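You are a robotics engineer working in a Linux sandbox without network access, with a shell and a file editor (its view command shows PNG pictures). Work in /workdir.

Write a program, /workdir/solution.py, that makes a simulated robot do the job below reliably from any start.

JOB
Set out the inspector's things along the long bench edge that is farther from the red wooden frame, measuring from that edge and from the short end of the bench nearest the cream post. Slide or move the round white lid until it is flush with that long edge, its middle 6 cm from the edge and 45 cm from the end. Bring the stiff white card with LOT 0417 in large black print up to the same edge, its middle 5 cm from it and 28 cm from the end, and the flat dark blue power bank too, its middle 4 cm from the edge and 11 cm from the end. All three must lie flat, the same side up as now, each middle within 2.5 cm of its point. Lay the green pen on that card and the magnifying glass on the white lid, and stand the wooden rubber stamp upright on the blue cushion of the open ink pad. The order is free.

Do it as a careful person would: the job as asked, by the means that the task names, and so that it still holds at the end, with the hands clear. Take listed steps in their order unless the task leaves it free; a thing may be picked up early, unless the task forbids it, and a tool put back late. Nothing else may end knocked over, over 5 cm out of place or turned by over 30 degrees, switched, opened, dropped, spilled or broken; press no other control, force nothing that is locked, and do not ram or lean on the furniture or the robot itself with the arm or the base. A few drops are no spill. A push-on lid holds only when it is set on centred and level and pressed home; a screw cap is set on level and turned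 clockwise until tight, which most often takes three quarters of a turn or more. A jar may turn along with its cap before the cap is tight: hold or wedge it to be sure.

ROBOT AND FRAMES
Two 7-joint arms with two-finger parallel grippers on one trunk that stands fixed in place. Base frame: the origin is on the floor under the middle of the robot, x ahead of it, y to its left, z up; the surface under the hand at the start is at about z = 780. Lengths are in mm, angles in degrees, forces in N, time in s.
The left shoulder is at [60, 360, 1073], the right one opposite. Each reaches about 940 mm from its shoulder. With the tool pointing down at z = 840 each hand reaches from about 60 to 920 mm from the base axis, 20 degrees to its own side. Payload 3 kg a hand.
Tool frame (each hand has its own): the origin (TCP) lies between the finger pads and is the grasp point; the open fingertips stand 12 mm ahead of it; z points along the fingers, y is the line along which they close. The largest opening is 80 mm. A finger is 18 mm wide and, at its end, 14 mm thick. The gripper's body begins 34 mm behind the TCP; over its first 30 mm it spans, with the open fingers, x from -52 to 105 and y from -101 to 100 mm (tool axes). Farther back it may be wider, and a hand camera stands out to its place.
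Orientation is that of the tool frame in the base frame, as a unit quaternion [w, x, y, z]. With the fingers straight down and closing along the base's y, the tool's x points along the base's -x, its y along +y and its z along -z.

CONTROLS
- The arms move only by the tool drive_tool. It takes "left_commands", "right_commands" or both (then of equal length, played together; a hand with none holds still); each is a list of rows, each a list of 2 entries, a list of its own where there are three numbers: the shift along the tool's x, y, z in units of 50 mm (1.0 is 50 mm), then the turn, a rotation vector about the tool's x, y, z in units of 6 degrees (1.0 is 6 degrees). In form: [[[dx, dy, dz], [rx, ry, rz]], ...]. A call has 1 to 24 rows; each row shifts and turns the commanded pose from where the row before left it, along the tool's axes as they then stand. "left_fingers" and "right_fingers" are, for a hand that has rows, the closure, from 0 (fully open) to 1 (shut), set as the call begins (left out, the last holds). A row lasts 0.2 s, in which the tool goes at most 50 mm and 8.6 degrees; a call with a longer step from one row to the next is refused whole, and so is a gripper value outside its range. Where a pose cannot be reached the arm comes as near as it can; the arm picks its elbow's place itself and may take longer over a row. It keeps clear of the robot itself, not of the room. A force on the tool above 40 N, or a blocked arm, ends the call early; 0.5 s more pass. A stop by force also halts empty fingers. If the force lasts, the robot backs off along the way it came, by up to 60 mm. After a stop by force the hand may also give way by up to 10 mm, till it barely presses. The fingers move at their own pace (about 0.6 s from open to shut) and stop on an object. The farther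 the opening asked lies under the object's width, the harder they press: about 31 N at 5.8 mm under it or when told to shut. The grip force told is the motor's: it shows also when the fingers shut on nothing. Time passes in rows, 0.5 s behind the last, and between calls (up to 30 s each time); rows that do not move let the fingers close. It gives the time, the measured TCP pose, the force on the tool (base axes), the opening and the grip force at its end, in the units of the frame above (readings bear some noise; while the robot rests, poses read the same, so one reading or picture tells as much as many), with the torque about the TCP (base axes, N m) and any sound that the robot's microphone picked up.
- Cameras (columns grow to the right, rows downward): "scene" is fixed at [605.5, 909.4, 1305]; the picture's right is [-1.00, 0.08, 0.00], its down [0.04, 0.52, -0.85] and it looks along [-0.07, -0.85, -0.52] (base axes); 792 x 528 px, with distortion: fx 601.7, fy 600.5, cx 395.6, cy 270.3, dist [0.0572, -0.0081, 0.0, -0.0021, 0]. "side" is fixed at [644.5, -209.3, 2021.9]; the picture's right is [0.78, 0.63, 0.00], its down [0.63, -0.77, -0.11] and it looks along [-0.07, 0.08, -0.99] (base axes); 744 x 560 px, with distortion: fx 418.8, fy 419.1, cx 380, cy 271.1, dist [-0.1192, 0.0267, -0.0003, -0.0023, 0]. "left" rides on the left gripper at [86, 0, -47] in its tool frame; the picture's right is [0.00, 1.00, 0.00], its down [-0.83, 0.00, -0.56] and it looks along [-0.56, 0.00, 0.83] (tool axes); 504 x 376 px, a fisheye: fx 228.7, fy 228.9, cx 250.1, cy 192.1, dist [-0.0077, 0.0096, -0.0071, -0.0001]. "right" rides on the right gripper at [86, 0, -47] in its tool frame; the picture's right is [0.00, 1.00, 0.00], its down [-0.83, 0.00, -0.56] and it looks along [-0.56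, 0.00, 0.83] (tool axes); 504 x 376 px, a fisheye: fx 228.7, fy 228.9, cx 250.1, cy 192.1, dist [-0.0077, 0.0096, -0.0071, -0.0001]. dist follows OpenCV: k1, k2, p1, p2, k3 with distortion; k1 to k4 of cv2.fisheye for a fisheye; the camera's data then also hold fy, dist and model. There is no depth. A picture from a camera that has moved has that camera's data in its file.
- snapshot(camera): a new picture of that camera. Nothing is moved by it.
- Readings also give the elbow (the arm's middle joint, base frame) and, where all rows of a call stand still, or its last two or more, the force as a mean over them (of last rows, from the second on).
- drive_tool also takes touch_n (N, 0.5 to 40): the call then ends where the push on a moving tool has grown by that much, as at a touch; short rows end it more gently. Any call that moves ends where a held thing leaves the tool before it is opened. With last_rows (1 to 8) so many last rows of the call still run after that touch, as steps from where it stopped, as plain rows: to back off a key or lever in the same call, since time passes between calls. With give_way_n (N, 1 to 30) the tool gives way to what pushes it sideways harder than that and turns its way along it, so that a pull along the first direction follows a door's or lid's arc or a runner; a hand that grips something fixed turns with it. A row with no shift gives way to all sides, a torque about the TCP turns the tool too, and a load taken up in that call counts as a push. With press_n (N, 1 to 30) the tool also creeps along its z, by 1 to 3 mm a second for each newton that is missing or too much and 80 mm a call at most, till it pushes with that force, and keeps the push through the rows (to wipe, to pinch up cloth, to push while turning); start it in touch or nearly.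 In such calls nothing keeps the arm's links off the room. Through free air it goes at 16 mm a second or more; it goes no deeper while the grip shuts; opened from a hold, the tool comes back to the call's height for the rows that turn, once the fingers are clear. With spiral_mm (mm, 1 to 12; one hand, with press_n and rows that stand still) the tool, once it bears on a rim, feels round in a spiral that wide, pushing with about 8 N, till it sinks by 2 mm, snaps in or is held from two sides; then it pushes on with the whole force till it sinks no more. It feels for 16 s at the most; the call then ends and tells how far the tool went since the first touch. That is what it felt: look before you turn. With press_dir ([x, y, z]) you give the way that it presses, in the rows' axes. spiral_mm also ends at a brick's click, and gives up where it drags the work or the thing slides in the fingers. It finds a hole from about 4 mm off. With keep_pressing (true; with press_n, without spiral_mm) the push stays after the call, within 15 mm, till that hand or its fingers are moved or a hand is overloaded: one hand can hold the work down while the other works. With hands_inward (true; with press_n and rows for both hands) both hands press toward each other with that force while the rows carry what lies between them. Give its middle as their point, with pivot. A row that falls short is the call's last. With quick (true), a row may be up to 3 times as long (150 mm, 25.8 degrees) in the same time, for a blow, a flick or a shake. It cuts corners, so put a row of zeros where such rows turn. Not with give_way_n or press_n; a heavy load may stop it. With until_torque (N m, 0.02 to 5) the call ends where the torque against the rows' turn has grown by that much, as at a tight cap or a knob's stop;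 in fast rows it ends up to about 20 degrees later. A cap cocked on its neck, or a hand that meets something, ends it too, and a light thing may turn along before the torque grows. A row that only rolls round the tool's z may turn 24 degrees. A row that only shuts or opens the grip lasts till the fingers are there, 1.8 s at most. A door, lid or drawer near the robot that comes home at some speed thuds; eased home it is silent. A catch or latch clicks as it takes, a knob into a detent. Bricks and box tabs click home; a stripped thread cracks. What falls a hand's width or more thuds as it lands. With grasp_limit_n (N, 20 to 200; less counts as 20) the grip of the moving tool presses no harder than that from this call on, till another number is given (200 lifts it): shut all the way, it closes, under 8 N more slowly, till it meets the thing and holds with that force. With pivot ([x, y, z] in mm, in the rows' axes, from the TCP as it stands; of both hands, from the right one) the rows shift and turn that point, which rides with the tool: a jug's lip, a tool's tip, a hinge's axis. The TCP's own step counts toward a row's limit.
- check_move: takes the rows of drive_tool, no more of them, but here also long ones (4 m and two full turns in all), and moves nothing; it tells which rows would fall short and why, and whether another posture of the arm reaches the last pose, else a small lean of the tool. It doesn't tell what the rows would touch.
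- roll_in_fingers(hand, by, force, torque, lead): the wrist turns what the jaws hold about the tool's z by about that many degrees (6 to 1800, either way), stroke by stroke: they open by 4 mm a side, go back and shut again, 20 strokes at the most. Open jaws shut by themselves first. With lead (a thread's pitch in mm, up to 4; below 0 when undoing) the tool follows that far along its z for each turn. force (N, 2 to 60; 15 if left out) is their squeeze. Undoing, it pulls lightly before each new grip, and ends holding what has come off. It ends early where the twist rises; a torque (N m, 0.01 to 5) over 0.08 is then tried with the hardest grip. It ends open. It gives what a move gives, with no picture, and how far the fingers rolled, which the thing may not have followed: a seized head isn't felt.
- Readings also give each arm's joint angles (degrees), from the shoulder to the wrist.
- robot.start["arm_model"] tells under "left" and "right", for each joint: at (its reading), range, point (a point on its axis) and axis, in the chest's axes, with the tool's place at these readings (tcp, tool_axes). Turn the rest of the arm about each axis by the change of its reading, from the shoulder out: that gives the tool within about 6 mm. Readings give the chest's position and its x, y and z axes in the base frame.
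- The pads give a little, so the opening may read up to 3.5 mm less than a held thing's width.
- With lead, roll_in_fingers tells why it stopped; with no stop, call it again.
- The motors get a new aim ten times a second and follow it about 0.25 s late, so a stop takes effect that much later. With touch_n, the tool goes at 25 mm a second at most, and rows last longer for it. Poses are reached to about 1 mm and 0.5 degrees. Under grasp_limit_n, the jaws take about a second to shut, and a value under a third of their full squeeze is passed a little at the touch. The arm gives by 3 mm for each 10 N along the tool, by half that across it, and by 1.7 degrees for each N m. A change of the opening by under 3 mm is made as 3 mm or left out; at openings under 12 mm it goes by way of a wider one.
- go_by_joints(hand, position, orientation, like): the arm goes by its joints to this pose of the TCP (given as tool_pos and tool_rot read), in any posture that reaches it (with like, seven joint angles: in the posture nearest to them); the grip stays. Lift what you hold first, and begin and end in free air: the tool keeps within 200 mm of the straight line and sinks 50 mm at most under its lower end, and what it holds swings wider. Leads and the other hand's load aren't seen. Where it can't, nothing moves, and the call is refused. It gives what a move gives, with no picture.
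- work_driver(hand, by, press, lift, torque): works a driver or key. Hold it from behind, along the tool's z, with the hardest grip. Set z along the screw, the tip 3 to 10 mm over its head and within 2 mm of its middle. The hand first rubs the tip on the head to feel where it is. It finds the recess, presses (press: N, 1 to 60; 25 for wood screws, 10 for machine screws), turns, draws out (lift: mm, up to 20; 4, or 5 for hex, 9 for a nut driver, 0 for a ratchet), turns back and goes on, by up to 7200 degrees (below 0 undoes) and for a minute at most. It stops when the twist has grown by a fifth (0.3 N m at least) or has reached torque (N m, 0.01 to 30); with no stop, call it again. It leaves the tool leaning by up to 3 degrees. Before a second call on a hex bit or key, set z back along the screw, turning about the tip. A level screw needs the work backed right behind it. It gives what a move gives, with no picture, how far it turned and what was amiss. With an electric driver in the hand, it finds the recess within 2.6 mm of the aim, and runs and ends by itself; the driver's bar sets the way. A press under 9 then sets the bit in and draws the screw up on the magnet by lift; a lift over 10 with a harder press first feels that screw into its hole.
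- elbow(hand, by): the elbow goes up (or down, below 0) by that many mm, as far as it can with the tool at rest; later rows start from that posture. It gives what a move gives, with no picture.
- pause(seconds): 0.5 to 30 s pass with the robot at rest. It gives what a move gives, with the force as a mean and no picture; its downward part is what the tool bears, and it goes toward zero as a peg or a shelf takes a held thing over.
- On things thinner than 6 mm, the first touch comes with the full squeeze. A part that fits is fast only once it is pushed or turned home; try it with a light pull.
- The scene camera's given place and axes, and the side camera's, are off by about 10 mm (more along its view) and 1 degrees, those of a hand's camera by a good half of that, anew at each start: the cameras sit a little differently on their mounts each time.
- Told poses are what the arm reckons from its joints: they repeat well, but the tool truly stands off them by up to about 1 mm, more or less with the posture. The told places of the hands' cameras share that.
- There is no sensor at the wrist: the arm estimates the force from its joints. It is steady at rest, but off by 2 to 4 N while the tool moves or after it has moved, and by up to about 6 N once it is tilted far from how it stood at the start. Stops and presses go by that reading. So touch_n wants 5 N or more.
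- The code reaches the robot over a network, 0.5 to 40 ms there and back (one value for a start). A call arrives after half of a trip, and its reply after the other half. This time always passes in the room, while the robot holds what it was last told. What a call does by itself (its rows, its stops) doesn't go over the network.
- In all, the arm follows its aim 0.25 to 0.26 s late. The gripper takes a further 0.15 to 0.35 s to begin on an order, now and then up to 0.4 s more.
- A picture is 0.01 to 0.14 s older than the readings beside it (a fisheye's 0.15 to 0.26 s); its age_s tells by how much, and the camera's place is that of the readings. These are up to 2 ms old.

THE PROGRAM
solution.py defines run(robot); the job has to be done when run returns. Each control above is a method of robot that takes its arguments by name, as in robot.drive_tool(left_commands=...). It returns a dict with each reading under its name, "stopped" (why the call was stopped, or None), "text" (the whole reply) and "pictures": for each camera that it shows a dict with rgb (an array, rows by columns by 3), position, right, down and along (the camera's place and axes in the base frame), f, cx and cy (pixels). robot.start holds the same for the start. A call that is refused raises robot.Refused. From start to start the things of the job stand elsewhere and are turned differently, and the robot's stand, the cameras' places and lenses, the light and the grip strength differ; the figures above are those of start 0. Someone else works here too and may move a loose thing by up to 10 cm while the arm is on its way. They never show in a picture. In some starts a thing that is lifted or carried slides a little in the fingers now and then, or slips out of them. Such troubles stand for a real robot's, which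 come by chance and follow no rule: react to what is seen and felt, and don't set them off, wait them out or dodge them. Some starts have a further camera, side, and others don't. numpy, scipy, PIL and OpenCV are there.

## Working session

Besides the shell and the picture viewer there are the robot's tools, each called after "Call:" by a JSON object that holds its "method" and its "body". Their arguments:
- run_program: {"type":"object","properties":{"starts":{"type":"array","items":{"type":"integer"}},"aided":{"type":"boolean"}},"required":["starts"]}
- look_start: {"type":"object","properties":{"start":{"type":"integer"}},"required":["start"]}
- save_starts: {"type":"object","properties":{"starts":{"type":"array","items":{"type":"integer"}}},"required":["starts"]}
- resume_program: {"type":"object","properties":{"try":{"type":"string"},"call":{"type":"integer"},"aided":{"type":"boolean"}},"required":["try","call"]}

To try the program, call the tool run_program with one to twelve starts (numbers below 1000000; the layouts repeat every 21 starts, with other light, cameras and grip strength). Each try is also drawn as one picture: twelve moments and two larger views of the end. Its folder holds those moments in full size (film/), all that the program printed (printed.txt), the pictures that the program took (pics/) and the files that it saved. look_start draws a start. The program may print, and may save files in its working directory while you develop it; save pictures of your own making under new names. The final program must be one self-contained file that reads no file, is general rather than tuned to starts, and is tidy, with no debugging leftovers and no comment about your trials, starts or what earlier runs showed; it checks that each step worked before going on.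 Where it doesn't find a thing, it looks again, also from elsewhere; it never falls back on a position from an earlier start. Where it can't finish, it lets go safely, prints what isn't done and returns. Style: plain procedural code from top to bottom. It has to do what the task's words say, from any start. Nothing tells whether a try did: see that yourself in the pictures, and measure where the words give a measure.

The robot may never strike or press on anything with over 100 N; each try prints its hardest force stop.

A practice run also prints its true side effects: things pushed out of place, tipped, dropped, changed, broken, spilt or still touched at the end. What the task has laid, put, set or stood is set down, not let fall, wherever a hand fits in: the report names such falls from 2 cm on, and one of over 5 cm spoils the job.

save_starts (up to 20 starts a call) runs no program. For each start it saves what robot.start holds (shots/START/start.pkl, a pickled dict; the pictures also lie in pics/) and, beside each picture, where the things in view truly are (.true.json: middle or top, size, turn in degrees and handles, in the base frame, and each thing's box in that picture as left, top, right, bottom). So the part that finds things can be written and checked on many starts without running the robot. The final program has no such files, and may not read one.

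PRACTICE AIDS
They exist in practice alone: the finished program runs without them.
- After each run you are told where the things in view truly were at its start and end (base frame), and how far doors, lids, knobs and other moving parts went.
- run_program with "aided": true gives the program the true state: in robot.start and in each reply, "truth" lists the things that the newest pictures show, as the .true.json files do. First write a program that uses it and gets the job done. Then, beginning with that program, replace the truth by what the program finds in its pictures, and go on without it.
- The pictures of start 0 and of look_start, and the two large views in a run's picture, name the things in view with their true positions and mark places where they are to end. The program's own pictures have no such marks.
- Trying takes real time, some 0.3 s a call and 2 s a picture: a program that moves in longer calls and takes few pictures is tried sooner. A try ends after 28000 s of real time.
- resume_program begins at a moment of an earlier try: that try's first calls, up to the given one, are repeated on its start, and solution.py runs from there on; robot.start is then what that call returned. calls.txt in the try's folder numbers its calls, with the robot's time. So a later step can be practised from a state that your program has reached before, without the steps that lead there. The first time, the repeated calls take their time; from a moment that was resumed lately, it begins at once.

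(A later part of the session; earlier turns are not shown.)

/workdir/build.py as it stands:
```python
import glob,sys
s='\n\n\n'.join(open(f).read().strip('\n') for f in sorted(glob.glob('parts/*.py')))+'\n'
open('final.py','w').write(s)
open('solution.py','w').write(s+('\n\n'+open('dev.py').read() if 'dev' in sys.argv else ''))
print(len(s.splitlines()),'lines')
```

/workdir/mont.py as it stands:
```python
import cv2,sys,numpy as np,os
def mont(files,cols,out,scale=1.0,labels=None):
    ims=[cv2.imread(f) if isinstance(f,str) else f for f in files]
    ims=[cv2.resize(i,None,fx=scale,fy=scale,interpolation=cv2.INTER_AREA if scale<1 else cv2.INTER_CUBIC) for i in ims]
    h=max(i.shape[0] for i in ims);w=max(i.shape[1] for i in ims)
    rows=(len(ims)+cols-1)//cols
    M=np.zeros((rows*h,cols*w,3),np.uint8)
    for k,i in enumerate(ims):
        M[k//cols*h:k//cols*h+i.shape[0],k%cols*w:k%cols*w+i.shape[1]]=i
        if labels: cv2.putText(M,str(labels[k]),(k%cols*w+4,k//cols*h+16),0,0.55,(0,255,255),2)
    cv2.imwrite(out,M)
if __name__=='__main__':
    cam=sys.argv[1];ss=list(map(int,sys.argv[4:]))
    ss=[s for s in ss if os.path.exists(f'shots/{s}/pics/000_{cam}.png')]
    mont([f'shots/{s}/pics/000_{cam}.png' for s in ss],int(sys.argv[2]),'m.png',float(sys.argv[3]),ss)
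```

Call:
{"method": "run_program", "body": {"starts": [70,87,88,85,89,90], "aided": true}}

```text
start 70: the program ran to its end; ended at 1016 s after 483 calls; force stops 0; side effects: none; picture: runs/024_start70/film.png
truly, at the start (base frame, mm): lid middle [550.0, 90.0, 785.0], turned 90.0 degrees; bare bench strip top [480.0, -120.0, 780.0], turned 90.0 degrees; inspection card middle [427.0, 337.0, 780.0], turned 90.0 degrees; power bank middle [574.0, 307.0, 787.0], turned 90.0 degrees; pen middle [402.0, -103.0, 785.0], turned -139.0 degrees; magnifying glass middle [435.0, -369.0, 789.0], turned -124.0 degrees; rubber stamp middle [565.0, -235.0, 819.0], turned -79.0 degrees; ink pad top [537.0, -21.0, 794.0], turned 177.0 degrees; green-slip bag middle [685.0, -52.0, 895.0], turned 90.0 degrees; ink pad middle [535.0, -57.0, 788.0], turned 177.0 degrees; steel bowl middle [730.0, -260.0, 809.0], turned 90.0 degrees; rejected pin middle [716.0, -260.0, 788.0], turned 84.0 degrees; rejected pin middle [730.0, -258.0, 788.0], turned -85.0 degrees; blue-slip bag middle [685.0, 112.0, 910.0], turned 90.0 degrees; black desk fan plug middle [844.0, 255.0, 915.0], turned 90.0 degrees; rejected pin middle [744.0, -263.0, 788.0], turned 98.0 degrees
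truly, at the end (base frame, mm): lid middle [414.0, 49.0, 785.0], turned 89.0 degrees; bare bench strip top [480.0, -120.0, 780.0], turned 90.0 degrees; inspection card middle [401.0, 218.0, 780.0], turned 91.0 degrees; power bank middle [391.0, 388.0, 787.0], turned 90.0 degrees; pen middle [400.0, 218.0, 786.0], turned -89.0 degrees; magnifying glass middle [415.0, 57.0, 798.0], turned -105.0 degrees; rubber stamp middle [537.0, -24.0, 833.0], turned -6.0 degrees; ink pad top [537.0, -21.0, 794.0], turned 176.0 degrees; stud bag middle [468.0, -897.0, 880.0], turned 90.0 degrees; collar bag middle [667.0, -698.0, 815.0], turned 90.0 degrees; blue rag middle [679.0, -720.0, 813.0], its own corners [[742.0, -817.0, 783.0], [767.0, -657.0, 781.0], [630.0, -631.0, 796.0], [592.0, -777.0, 782.0]], 68% lying open
truly, parts that move: fan rotor turns from 0 (shut) to 360 (open) degrees: -0 at the start, -0 to -0 on the way, -0 at the end
fell [179.  588.4] [823. -14.   0.] -> OK [ 3. -1. 39.] tries 2 0 searches 0 38s
fell [ 63.  677.3] [795.  95.  89.] -> OK [ 1. -1. 39.] tries 2 3 searches 0 86s
fell [179.  627.4] [ 797. -162.   94.] -> OK [-1. -2. 39.] tries 2 5 searches 0 118s
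fell [ 97.  587.3] [798. 134.  97.] -> OK [ 0.  1. 39.] tries 3 5 searches 0 131s
fell [ 42.  655.3] [819.  71.   0.] -> OK [ 0. -3. 39.] tries 2 0 searches 0 48s
All six things are set out.
calls 483 time 1016.5 tries [0, 0, 0, 0, 2, 0, 0, 0] searches 0

start 87: the program ran to its end; ended at 1091 s after 544 calls; force stops 0; side effects: none; picture: runs/024_start87/film.png
truly, at the start (base frame, mm): lid middle [600.0, 40.0, 785.0], turned 90.0 degrees; bare bench strip top [530.0, -170.0, 780.0], turned 90.0 degrees; inspection card middle [627.0, 320.0, 780.0], turned 90.0 degrees; power bank middle [542.0, 341.0, 787.0], turned 90.0 degrees; pen middle [555.0, -263.0, 785.0], turned 109.0 degrees; magnifying glass middle [580.0, -529.0, 789.0], turned 148.0 degrees; rubber stamp middle [490.0, -299.0, 819.0], turned -83.0 degrees; ink pad top [636.0, -110.0, 794.0], turned 90.0 degrees; ink pad middle [600.0, -110.0, 788.0], turned 90.0 degrees; green-slip bag middle [735.0, -103.0, 895.0], turned 90.0 degrees; blue-slip bag middle [735.0, 61.0, 910.0], turned 90.0 degrees; steel bowl middle [780.0, -310.0, 809.0], turned 90.0 degrees; rejected pin middle [766.0, -310.0, 788.0], turned 84.0 degrees; black desk fan plug middle [894.0, 205.0, 915.0], turned 90.0 degrees; rejected pin middle [780.0, -308.0, 788.0], turned -85.0 degrees; rejected pin middle [794.0, -313.0, 788.0], turned 98.0 degrees
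truly, at the end (base frame, mm): lid middle [463.0, 1.0, 785.0], turned 91.0 degrees; bare bench strip top [530.0, -170.0, 780.0], turned 90.0 degrees; inspection card middle [450.0, 171.0, 780.0], turned 91.0 degrees; power bank middle [441.0, 340.0, 787.0], turned 90.0 degrees; pen middle [450.0, 172.0, 786.0], turned 89.0 degrees; magnifying glass middle [469.0, 16.0, 798.0], turned -154.0 degrees; rubber stamp middle [632.0, -111.0, 833.0], turned 90.0 degrees; ink pad top [636.0, -110.0, 794.0], turned 90.0 degrees
truly, parts that move: fan rotor turns from 0 (shut) to 360 (open) degrees: -0 at the start, -0 to -0 on the way, -0 at the end
fell [ 45.1 648.8] [819. 131.   0.] -> OK [-5.  1. 39.] tries 2 0 searches 0 44s
fell [103.3 585.9] [801. 100.  81.] -> OK [-6.  1. 39.] tries 4 6 searches 0 168s
fell [ 95.2 628.9] [819. -72.   0.] -> OK [-5.  1. 39.] tries 2 0 searches 0 38s
fell [ 57.4 561.8] [828. 100.  29.] -> OK [-9. -6. 39.] tries 5 1 searches 0 146s
fell [ 66.4 541.8] [798. 144.  97.] -> OK [-4. -1. 39.] tries 2 5 searches 0 136s
All six things are set out.
calls 544 time 1091.3 tries [0, 0, 0, 0, 2, 5, 0, 0] searches 0

start 88: the program ran to its end; ended at 1166 s after 588 calls; force stops 0; side effects: none; picture: runs/024_start88/film.png
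truly, at the start (base frame, mm): lid middle [650.0, 90.0, 785.0], turned 90.0 degrees; bare bench strip top [580.0, -120.0, 780.0], turned 90.0 degrees; inspection card middle [677.0, 227.0, 780.0], turned 90.0 degrees; power bank middle [708.0, 375.0, 787.0], turned 90.0 degrees; pen middle [521.0, -114.0, 785.0], turned 115.0 degrees; magnifying glass middle [603.0, -470.0, 789.0], turned 90.0 degrees; rubber stamp middle [680.0, -246.0, 819.0], turned 126.0 degrees; ink pad top [648.0, -135.0, 794.0], turned -7.0 degrees; ink pad middle [652.0, -99.0, 788.0], turned -7.0 degrees; blue-slip bag middle [785.0, 112.0, 910.0], turned 90.0 degrees; green-slip bag middle [785.0, -52.0, 895.0], turned 90.0 degrees; black desk fan plug middle [944.0, 255.0, 915.0], turned 90.0 degrees; steel bowl middle [830.0, -260.0, 809.0], turned 90.0 degrees; rejected pin middle [816.0, -260.0, 788.0], turned 84.0 degrees; rejected pin middle [830.0, -258.0, 788.0], turned -85.0 degrees
truly, at the end (base frame, mm): lid middle [515.0, 53.0, 785.0], turned 90.0 degrees; bare bench strip top [580.0, -120.0, 780.0], turned 90.0 degrees; inspection card middle [501.0, 222.0, 780.0], turned 90.0 degrees; power bank middle [489.0, 392.0, 787.0], turned 90.0 degrees; pen middle [501.0, 223.0, 786.0], turned 90.0 degrees; magnifying glass middle [512.0, 44.0, 798.0], turned 75.0 degrees; rubber stamp middle [646.0, -136.0, 833.0], turned 167.0 degrees; ink pad top [648.0, -135.0, 794.0], turned -7.0 degrees; stud bag middle [568.0, -897.0, 880.0], turned 90.0 degrees
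truly, parts that move: fan rotor turns from 0 (shut) to 360 (open) degrees: -0 at the start, -0 to -0 on the way, -0 at the end
fell [160.3 866.1] [819. 155.   0.] -> OK [-2.  0. 39.] tries 2 0 searches 0 63s
fell [186.4 756.1] [ 795. -144.   89.] -> OK [-2.  1. 39.] tries 2 2 searches 0 81s
fell [114.5 722. ] [ 795. -175.   89.] -> OK [-2. -1. 39.] tries 2 5 searches 0 118s
fell [140.6 613.1] [803. -87. 108.] -> OK [ 1. -1. 39.] tries 5 7 searches 1 196s
fell [109.7 581. ] [ 799. -127.  100.] -> OK [-2. -1. 39.] tries 2 5 searches 0 132s
All six things are set out.
calls 588 time 1165.6 tries [0, 0, 0, 0, 2, 5, 0, 0] searches 0

start 85: the program ran to its end; ended at 929 s after 435 calls; force stops 0; side effects: none; picture: runs/024_start85/film.png
truly, at the start (base frame, mm): lid middle [500.0, 90.0, 785.0], turned 90.0 degrees; bare bench strip top [430.0, -120.0, 780.0], turned 90.0 degrees; inspection card middle [406.0, 334.0, 780.0], turned 90.0 degrees; power bank middle [531.0, 325.0, 787.0], turned 90.0 degrees; pen middle [363.0, -109.0, 785.0], turned 60.0 degrees; magnifying glass middle [373.0, -472.0, 789.0], turned -158.0 degrees; rubber stamp middle [495.0, -321.0, 819.0], turned -148.0 degrees; ink pad top [515.0, -70.0, 794.0], turned 170.0 degrees; ink pad middle [509.0, -106.0, 788.0], turned 170.0 degrees; blue-slip bag middle [635.0, 111.0, 910.0], turned 90.0 degrees; green-slip bag middle [635.0, -53.0, 895.0], turned 90.0 degrees; black desk fan plug middle [794.0, 255.0, 915.0], turned 90.0 degrees; steel bowl middle [680.0, -260.0, 809.0], turned 90.0 degrees; rejected pin middle [666.0, -260.0, 788.0], turned 84.0 degrees; rejected pin middle [680.0, -258.0, 788.0], turned -85.0 degrees; rejected pin middle [694.0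, -263.0, 788.0], turned 98.0 degrees
truly, at the end (base frame, mm): lid middle [363.0, 49.0, 785.0], turned 91.0 degrees; bare bench strip top [430.0, -120.0, 780.0], turned 90.0 degrees; inspection card middle [354.0, 222.0, 780.0], turned 90.0 degrees; power bank middle [339.0, 389.0, 787.0], turned 89.0 degrees; pen middle [353.0, 221.0, 786.0], turned 90.0 degrees; magnifying glass middle [364.0, 62.0, 798.0], turned -105.0 degrees; rubber stamp middle [514.0, -71.0, 833.0], turned 172.0 degrees; ink pad top [515.0, -70.0, 794.0], turned 170.0 degrees; stud bag middle [417.0, -897.0, 880.0], turned 90.0 degrees; collar bag middle [617.0, -699.0, 815.0], turned 90.0 degrees; blue rag middle [629.0, -721.0, 813.0], its own corners [[692.0, -817.0, 783.0], [717.0, -658.0, 781.0], [580.0, -631.0, 796.0], [542.0, -778.0, 782.0]], 68% lying open; white rag middle [689.0, -633.0, 796.0], its own corners [[765.0, -576.0, 781.0], [764.0, -577.0, 783.0], [604.0, -609.0, 815.0], [601.0, -610.0, 807.0]], 39% lying open; large pin bag middle [724.0, -459.0, 910.0], turned 90.0 degrees
fell [ 24.7 684.4] [819. -18.   0.] -> OK [-6.  1. 39.] tries 2 0 searches 0 43s
fell [187.9 768.2] [819. -92.   0.] -> OK [-1.  2. 39.] tries 2 0 searches 0 46s
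fell [167.8 690.2] [825.  58.  12.] -> OK [-7.  1. 39.] tries 4 1 searches 1 72s
fell [ 85.6 585.3] [795. 134.  89.] -> OK [ 0. -3. 39.] tries 2 2 searches 0 85s
fell [229.5 518.1] [ 803. -177.  108.] -> OK [-1. -1. 39.] tries 2 4 searches 0 118s
All six things are set out.
calls 435 time 928.9 tries [0, 0, 0, 0, 2, 4, 0, 0] searches 0

start 89: the program ran to its end; ended at 1077 s after 379 calls; force stops 0; side effects: stamp tipped; rubber stamp was let fall 4 cm into its place; picture: runs/024_start89/film.png
truly, at the start (base frame, mm): lid middle [550.0, 40.0, 785.0], turned 90.0 degrees; bare bench strip top [480.0, -170.0, 780.0], turned 90.0 degrees; inspection card middle [448.0, 325.0, 780.0], turned 90.0 degrees; power bank middle [526.0, 385.0, 787.0], turned 90.0 degrees; pen middle [418.0, -210.0, 785.0], turned -177.0 degrees; magnifying glass middle [453.0, -388.0, 789.0], turned 132.0 degrees; rubber stamp middle [607.0, -299.0, 819.0], turned -107.0 degrees; ink pad top [586.0, -110.0, 794.0], turned 90.0 degrees; green-slip bag middle [685.0, -102.0, 895.0], turned 90.0 degrees; ink pad middle [550.0, -110.0, 788.0], turned 90.0 degrees; steel bowl middle [730.0, -310.0, 809.0], turned 90.0 degrees; rejected pin middle [716.0, -310.0, 788.0], turned 84.0 degrees; rejected pin middle [730.0, -308.0, 788.0], turned -85.0 degrees; blue-slip bag middle [685.0, 62.0, 910.0], turned 90.0 degrees; rejected pin middle [744.0, -313.0, 788.0], turned 98.0 degrees; black desk fan plug middle [844.0, 205.0, 915.0], turned 90.0 degrees
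truly, at the end (base frame, mm): lid middle [412.0, -2.0, 785.0], turned 90.0 degrees; bare bench strip top [480.0, -170.0, 780.0], turned 90.0 degrees; inspection card middle [402.0, 169.0, 780.0], turned 90.0 degrees; power bank middle [390.0, 339.0, 787.0], turned 90.0 degrees; pen middle [402.0, 170.0, 786.0], turned 91.0 degrees; magnifying glass middle [415.0, -11.0, 798.0], turned 106.0 degrees; rubber stamp middle [393.0, -124.0, 803.0], turned 98.0 degrees; ink pad top [586.0, -110.0, 794.0], turned 90.0 degrees; stud bag middle [468.0, -947.0, 880.0], turned 90.0 degrees; collar bag middle [667.0, -748.0, 815.0], turned 90.0 degrees
fell [ 42.7 572.9] [803.  98. 108.] -> FAILED [-193.  -14.    9.] tries 21 24 searches 3 681s
Not done: stamp
calls 379 time 1076.8 tries [0, 0, 0, 0, 21, 24, 0, 0] searches 3

start 90: the program ran to its end; ended at 924 s after 485 calls; force stops 0; side effects: none; picture: runs/024_start90/film.png
truly, at the start (base frame, mm): lid middle [600.0, 90.0, 785.0], turned 90.0 degrees; bare bench strip top [530.0, -120.0, 780.0], turned 90.0 degrees; inspection card middle [633.0, 357.0, 780.0], turned 90.0 degrees; power bank middle [518.0, 398.0, 787.0], turned 90.0 degrees; pen middle [474.0, -121.0, 785.0], turned 73.0 degrees; magnifying glass middle [483.0, -372.0, 789.0], turned 143.0 degrees; rubber stamp middle [585.0, -185.0, 819.0], turned -19.0 degrees; ink pad top [636.0, -60.0, 794.0], turned 90.0 degrees; green-slip bag middle [735.0, -52.0, 895.0], turned 90.0 degrees; ink pad middle [600.0, -60.0, 788.0], turned 90.0 degrees; blue-slip bag middle [735.0, 112.0, 910.0], turned 90.0 degrees; steel bowl middle [780.0, -260.0, 809.0], turned 90.0 degrees; rejected pin middle [766.0, -260.0, 788.0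], turned 84.0 degrees; rejected pin middle [780.0, -258.0, 788.0], turned -85.0 degrees; rejected pin middle [794.0, -263.0, 788.0], turned 98.0 degrees; black desk fan plug middle [894.0, 255.0, 915.0], turned 90.0 degrees
truly, at the end (base frame, mm): lid middle [462.0, 48.0, 785.0], turned 91.0 degrees; bare bench strip top [530.0, -120.0, 780.0], turned 90.0 degrees; inspection card middle [452.0, 219.0, 780.0], turned 89.0 degrees; power bank middle [440.0, 388.0, 787.0], turned 90.0 degrees; pen middle [452.0, 220.0, 786.0], turned 89.0 degrees; magnifying glass middle [464.0, 39.0, 798.0], turned 105.0 degrees; rubber stamp middle [632.0, -61.0, 833.0], turned 89.0 degrees; ink pad top [636.0, -60.0, 794.0], turned 90.0 degrees; stud bag middle [518.0, -897.0, 880.0], turned 90.0 degrees
truly, parts that move: fan rotor turns from 0 (shut) to 360 (open) degrees: -0 at the start, -0 to -0 on the way, -0 at the end
fell [116.1 807.1] [819.  73.   0.] -> OK [-3.  6. 39.] tries 1 0 searches 0 37s
fell [198.3 648.3] [800. 147. 103.] -> OK [-3. -1. 39.] tries 2 5 searches 1 137s
fell [172.2 672.2] [819. 130.   0.] -> OK [-4.  0. 39.] tries 2 0 searches 0 41s
fell [191.4 559.2] [806. 107.  79.] -> OK [-4.  2. 39.] tries 2 5 searches 1 136s
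fell [182.3 634.2] [824.  88.  12.] -> OK [-4. -1. 39.] tries 2 0 searches 0 65s
All six things are set out.
calls 485 time 924.3 tries [0, 0, 0, 0, 2, 0, 0, 0] searches 0
```

```bash
cd /workdir && python3 ev.py 024 | grep -o "[a-z]*:CLUTTER [a-z -]*\|[0-9]*:[a-z]*: stopped[^(]*" | sort | uniq -c; n=$(grep -n "DROPPED" runs/024_start89/dev.txt | sed -n "1p" | cut -d: -f1); sed -n "$n,+75p" runs/024_start89/dev.txt | grep -v "n[0-9]*  \[\|touch_n': 9} .*  $" | cut -c1-150 | head -42; python3 rv.py 024,89,35,fallen 024,89,36,fallen 024,89,37,fallen 024,89,38,fallen
```

```text
      1 none:CLUTTER green-slip bag 
      2 none:CLUTTER green-slip bag moved stamp 
DROPPED at [ 72.  583.8]
  look#35 lid [ 61.  449.9] z0 y-0 e[-0.9  1. ]; stamp [ 38.4 577.8] z0 y-70 e[-4.3 -4.9]
PLAN stamp left m15.3 c8.5 from [ 38.4 577.8] [ 59.4   5.4 -20. ] to [230.  558.2] [ 73.4 -14.9 -20. ] spot [230.  558.2] 270 ('route', [], 97) 0.4s
    188 t398 l n22 {'left_fingers': 0.30000000000000004} [ 389.5 -128.7  904.8] F [ 0.4  0.4 -1.2] gap 55.7 q7 102.0  
  look#36 stamp MISSING
    192 t411 r n19 {'right_fingers': 0} [ 457.9 -128.  1010.6] F [ 0.  -1.3 -0.1] gap 79.4 q7 34.8  
  look#37 stamp [ 43.6 574.8] z0 y-85 e[ 0.8 -2. ]
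PLAN stamp left m14.4 c13.0 from [ 43.6 574.8] [  59.4 -189.7  -20. ] to [230.  558.2] [ 73.4 -14.9 -20. ] spot [230.  558.2] 90 ('route', [], 97) 0.8
    195 t421 l n24 {'left_fingers': 0.30000000000000004} [500.5 132.3 959. ] F [-1.1  0.9 -0.3] gap 55.7 q7 -108.1  
    196 t425 l n16 {'left_fingers': 0.30000000000000004} [ 393.8 -125.6  907. ] F [-0.9 -0.8 -1.6] gap 55.7 q7 -133.8  
  look#38 fallen stamp [ 45.8 592. ] z0 y298 s0.79
PLAN fallen stamp right m4.1 c30.1 from [ 45.8 592. ] [ 18.  -62.3  42. ] to [ 45.8 592. ] [ 60.1 -62.3 -43. ] spot [ 45.8 592. ] 298 ('route', [[46.0
    200 t440 r n14 {'right_fingers': 0.30000000000000004} [ 397.8 -142.9  905.2] F [-0.7 -1.4 -2.2] gap 55.4 q7 39.6  
  look#39 lid [ 61.8 448.7] z0 y-0 e[-0.1  2.2]; stamp [ 43. 576.] z0 y-83 e[ 0.3 -3.1]
PLAN stamp left m14.3 c13.1 from [ 43. 576.] [  59.4 -187.6  -20. ] to [230.  558.2] [ 73.4 -14.9 -20. ] spot [230.  558.2] 90 ('route', [], 97) 0.7s
    203 t450 l n24 {'left_fingers': 0.30000000000000004} [502.8 117.7 954.6] F [-0.9  1.3 -1.4] gap 55.7 q7 -108.5  
    204 t454 l n15 {'left_fingers': 0.30000000000000004} [ 396.9 -126.   903.9] F [ 0.4  0.6 -0.2] gap 55.7 q7 -131.5  
  look#40 lid [ 62.1 450.3] z0 y-0 e[0.3 0.6]; fallen stamp [ 45.6 592.4] z0 y298 s0.82
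PLAN fallen stamp right m15.0 c58.6 from [  3.  559.6] [29.  28.3  0. ] to [ 51.5 717.4] [ 29. 110.   0.] spot [ 90. 680.] 20 ('route', [], 59) 0.6s
    208 t468 r n15 {'right_fingers': 0.575} [ 352.9 -109.9  904.1] F [-0.5 -1.1 -1.3] gap 33.6 q7 21.0  
  look#41 fallen stamp [ 47.3 592.6] z0 y269 s0.60
PLAN fallen stamp right m17.9 c41.4 from [ 47.3 592.6] [15.  88.8  0. ] to [ 90. 680.] [15. 20.  0.] spot [ 90. 680.] 200 ('route', [], 53) 1.7s
    210 t476 r n12 {'right_fingers': 0.30000000000000004} [ 398.4 -144.1  905.3] F [-0.3  0.1 -0.3] gap 55.4 q7 -46.4  
  look#42 stamp [ 41.6 567.1] z0 y-81 e[-1.1  5.8]
PLAN stamp left m14.0 c13.5 from [ 41.6 567.1] [  59.4 -186.4  -20. ] to [230.  558.2] [ 73.4 -14.9 -20. ] spot [230.  558.2] 90 ('route', [], 97) 1.0
    213 t487 l n24 {'left_fingers': 0.30000000000000004} [499.9 122.3 955.9] F [-0.6  0.9 -0.8] gap 55.7 q7 -109.2  
    214 t491 l n15 {'left_fingers': 0.30000000000000004} [ 392.2 -117.8  906.8] F [-1.6  0.2 -0.7] gap 55.7 q7 -131.2  
  look#43 lid [ 62.1 450.2] z0 y-0 e[0.2 0.7]; fallen stamp [ 46.  592.6] z0 y297 s0.80
PLAN fallen stamp right m4.6 c33.9 from [ 46.  592.6] [ 18.  -63.1  42. ] to [ 46.  592.6] [ 60.1 -63.1 -43. ] spot [ 46.  592.6] 297 ('route', [[46.0
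    218 t506 r n14 {'right_fingers': 0.30000000000000004} [ 395.3 -143.6  904.5] F [-0.7 -1.   0.4] gap 55.4 q7 39.5  
  look#44 lid [ 61.9 448.8] z0 y-0 e[0.1 2.1]; stamp [ 42.9 576.3] z0 y-84 e[ 0.1 -3.4]
PLAN stamp left m14.4 c13.0 from [ 42.9 576.3] [  59.4 -189.   -20. ] to [230.  558.2] [ 73.4 -14.9 -20. ] spot [230.  558.2] 90 ('route', [], 97) 0.8
    221 t517 l n24 {'left_fingers': 0.30000000000000004} [500.3 132.6 956.5] F [-1.1  0.8 -0.3] gap 55.7 q7 -107.3  
    222 t521 l n16 {'left_fingers': 0.30000000000000004} [ 394.3 -126.4  902.5] F [ 0.  -0.6 -0.9] gap 55.7 q7 -131.0  
  look#45 lid [ 62.4 450.9] z0 y-0 e[0.6 0. ]; fallen stamp [ 46.  592.3] z0 y298 s0.80
PLAN fallen stamp right m15.0 c58.6 from [  3.5 559.5] [29.  28.1  0. ] to [ 51.5 717.4] [ 29. 110.   0.] spot [ 90. 680.] 20 ('route', [], 59) 1.1s
    226 t536 r n15 {'right_fingers': 0.575} [ 353.9 -109.9  906.2] F [-0.4 -0.8 -0.1] gap 33.6 q7 17.3  
  look#46 fallen stamp [ 47.8 592.9] z0 y270 s0.60
PLAN fallen stamp left m17.9 c41.7 from [ 47.8 592.9] [ 15.  -89.5   0. ] to [ 90. 680.] [  15. -160.    0.] spot [ 90. 680.] 200 ('route', [], 53) 2.
    229 t550 l n21 {'left_fingers': 0.30000000000000004} [ 398.2 -143.4  905. ] F [-0.4  1.8 -1.7] gap 55.7 q7 -14.4  
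  look#47 stamp MISSING
    232 t561 r n19 {'right_fingers': 0} [ 460.5 -129.  1008.5] F [-0.1  1.1 -0.7] gap 80.0 q7 33.6  
```

View /workdir/m.png

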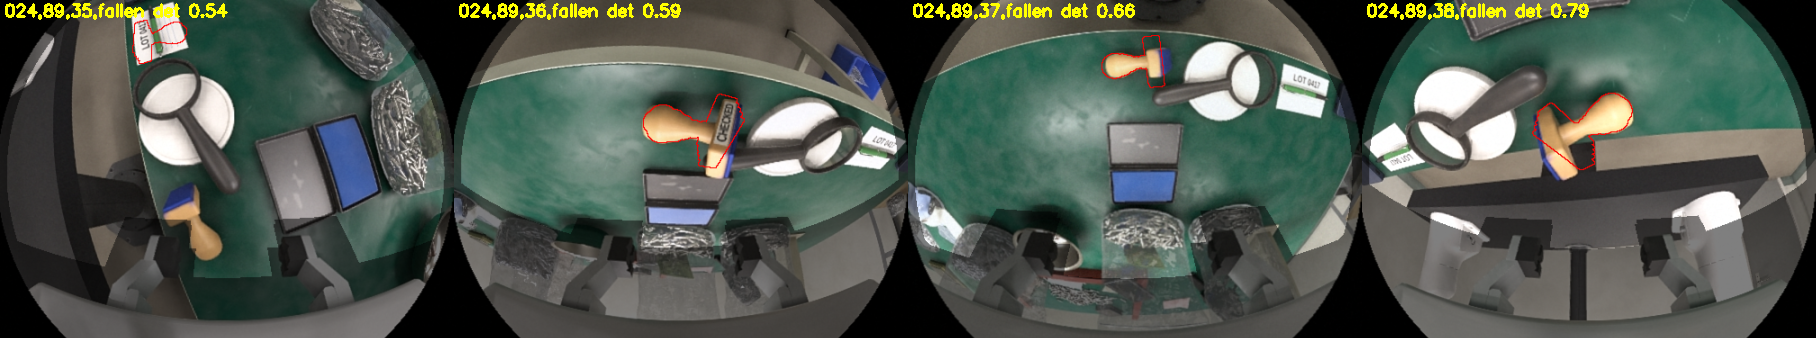

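```bash
cd /workdir && grep -B2 -A3 "CLUTTER" runs/024_start*/dev.txt | cut -c10-175 | head -24; python3 build.py dev
```

```text
start85/dev.txt-  look#39 
start85/dev.txt-PLAN none
start85/dev.txt:      CLUTTER green-slip bag [635. -53. 895.  90.] -> [627. -53. 893.   0.]
start85/dev.txt-    205 t440 l n23 {'left_fingers': 0.30000000000000004, 'touch_n': 9} [510.2 -68.5 905.1] F [-2.7 -0.1  0.7] gap 55.8 q7 -45.9  
start85/dev.txt-  look#40 stamp [210.6 568.9] z14 y-12 e[ 1.  -0.7]
start85/dev.txt-    207 t443 l n3 {'left_fingers': 0.30000000000000004, 'touch_n': 9} [509.7 -70.3 905.3] F [-2.4  0.1  0.6] gap 55.8 q7 -46.1  

start85/dev.txt-    213 t452 l n3 {'left_fingers': 1.0} [510.2 -69.4 853.7] F [-2.7  2.4  2. ] gap 30.0 q7 -44.6  
start85/dev.txt-      TRUE stamp [510. -69. 833. -12.   0.] -> [ 475. -269.  845.  -94.   16.]
start85/dev.txt:      CLUTTER green-slip bag [627. -53. 893.   0.] -> [623. -53. 892.   0.]
start85/dev.txt-    214 t456 l n17  [ 470.1 -269.   865.4] F [-1.5  0.8  1.4] gap 30.0 q7 -80.1  
start85/dev.txt-      TRUE stamp [ 475. -269.  845.  -94.   16.] -> [ 487. -269.  819.  -92.    0.]
start85/dev.txt-    215 t458 l n3 {'left_fingers': 0.30000000000000004} [ 470.1 -269.   865.4] F [-1.5  0.8  1.8] gap 56.2 q7 -80.1  

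start85/dev.txt-  look#49 
start85/dev.txt-PLAN none
start85/dev.txt:      CLUTTER green-slip bag [623. -53. 892.   0.] -> [630. -53. 893.   0.]
start85/dev.txt-    246 t531 l n23 {'left_fingers': 0.30000000000000004, 'touch_n': 9} [512.3 -68.7 906.2] F [-2.7  0.1  2.6] gap 55.8 q7 -51.6  
start85/dev.txt-  look#50 stamp [214.4 567.3] z14 y-7 e[-0.2 -0.2]
start85/dev.txt-    248 t534 l n3 {'left_fingers': 0.30000000000000004, 'touch_n': 9} [513.8 -68.2 905. ] F [-2.7 -0.1  1.6] gap 55.8 q7 -51.8  

start85/dev.txt-    366 t800 l n3 {'left_fingers': 1.0} [515.  -73.2 853.8] F [-4.6 -0.1  0.5] gap 30.0 q7 -39.6  
start85/dev.txt-      TRUE stamp [515. -72. 833. 167.   0.] -> [ 535. -108.  846. -175.   16.]
start85/dev.txt:      CLUTTER green-slip bag [630. -53. 893.   0.] -> [636. -54. 893.   0.]
1162 lines
```

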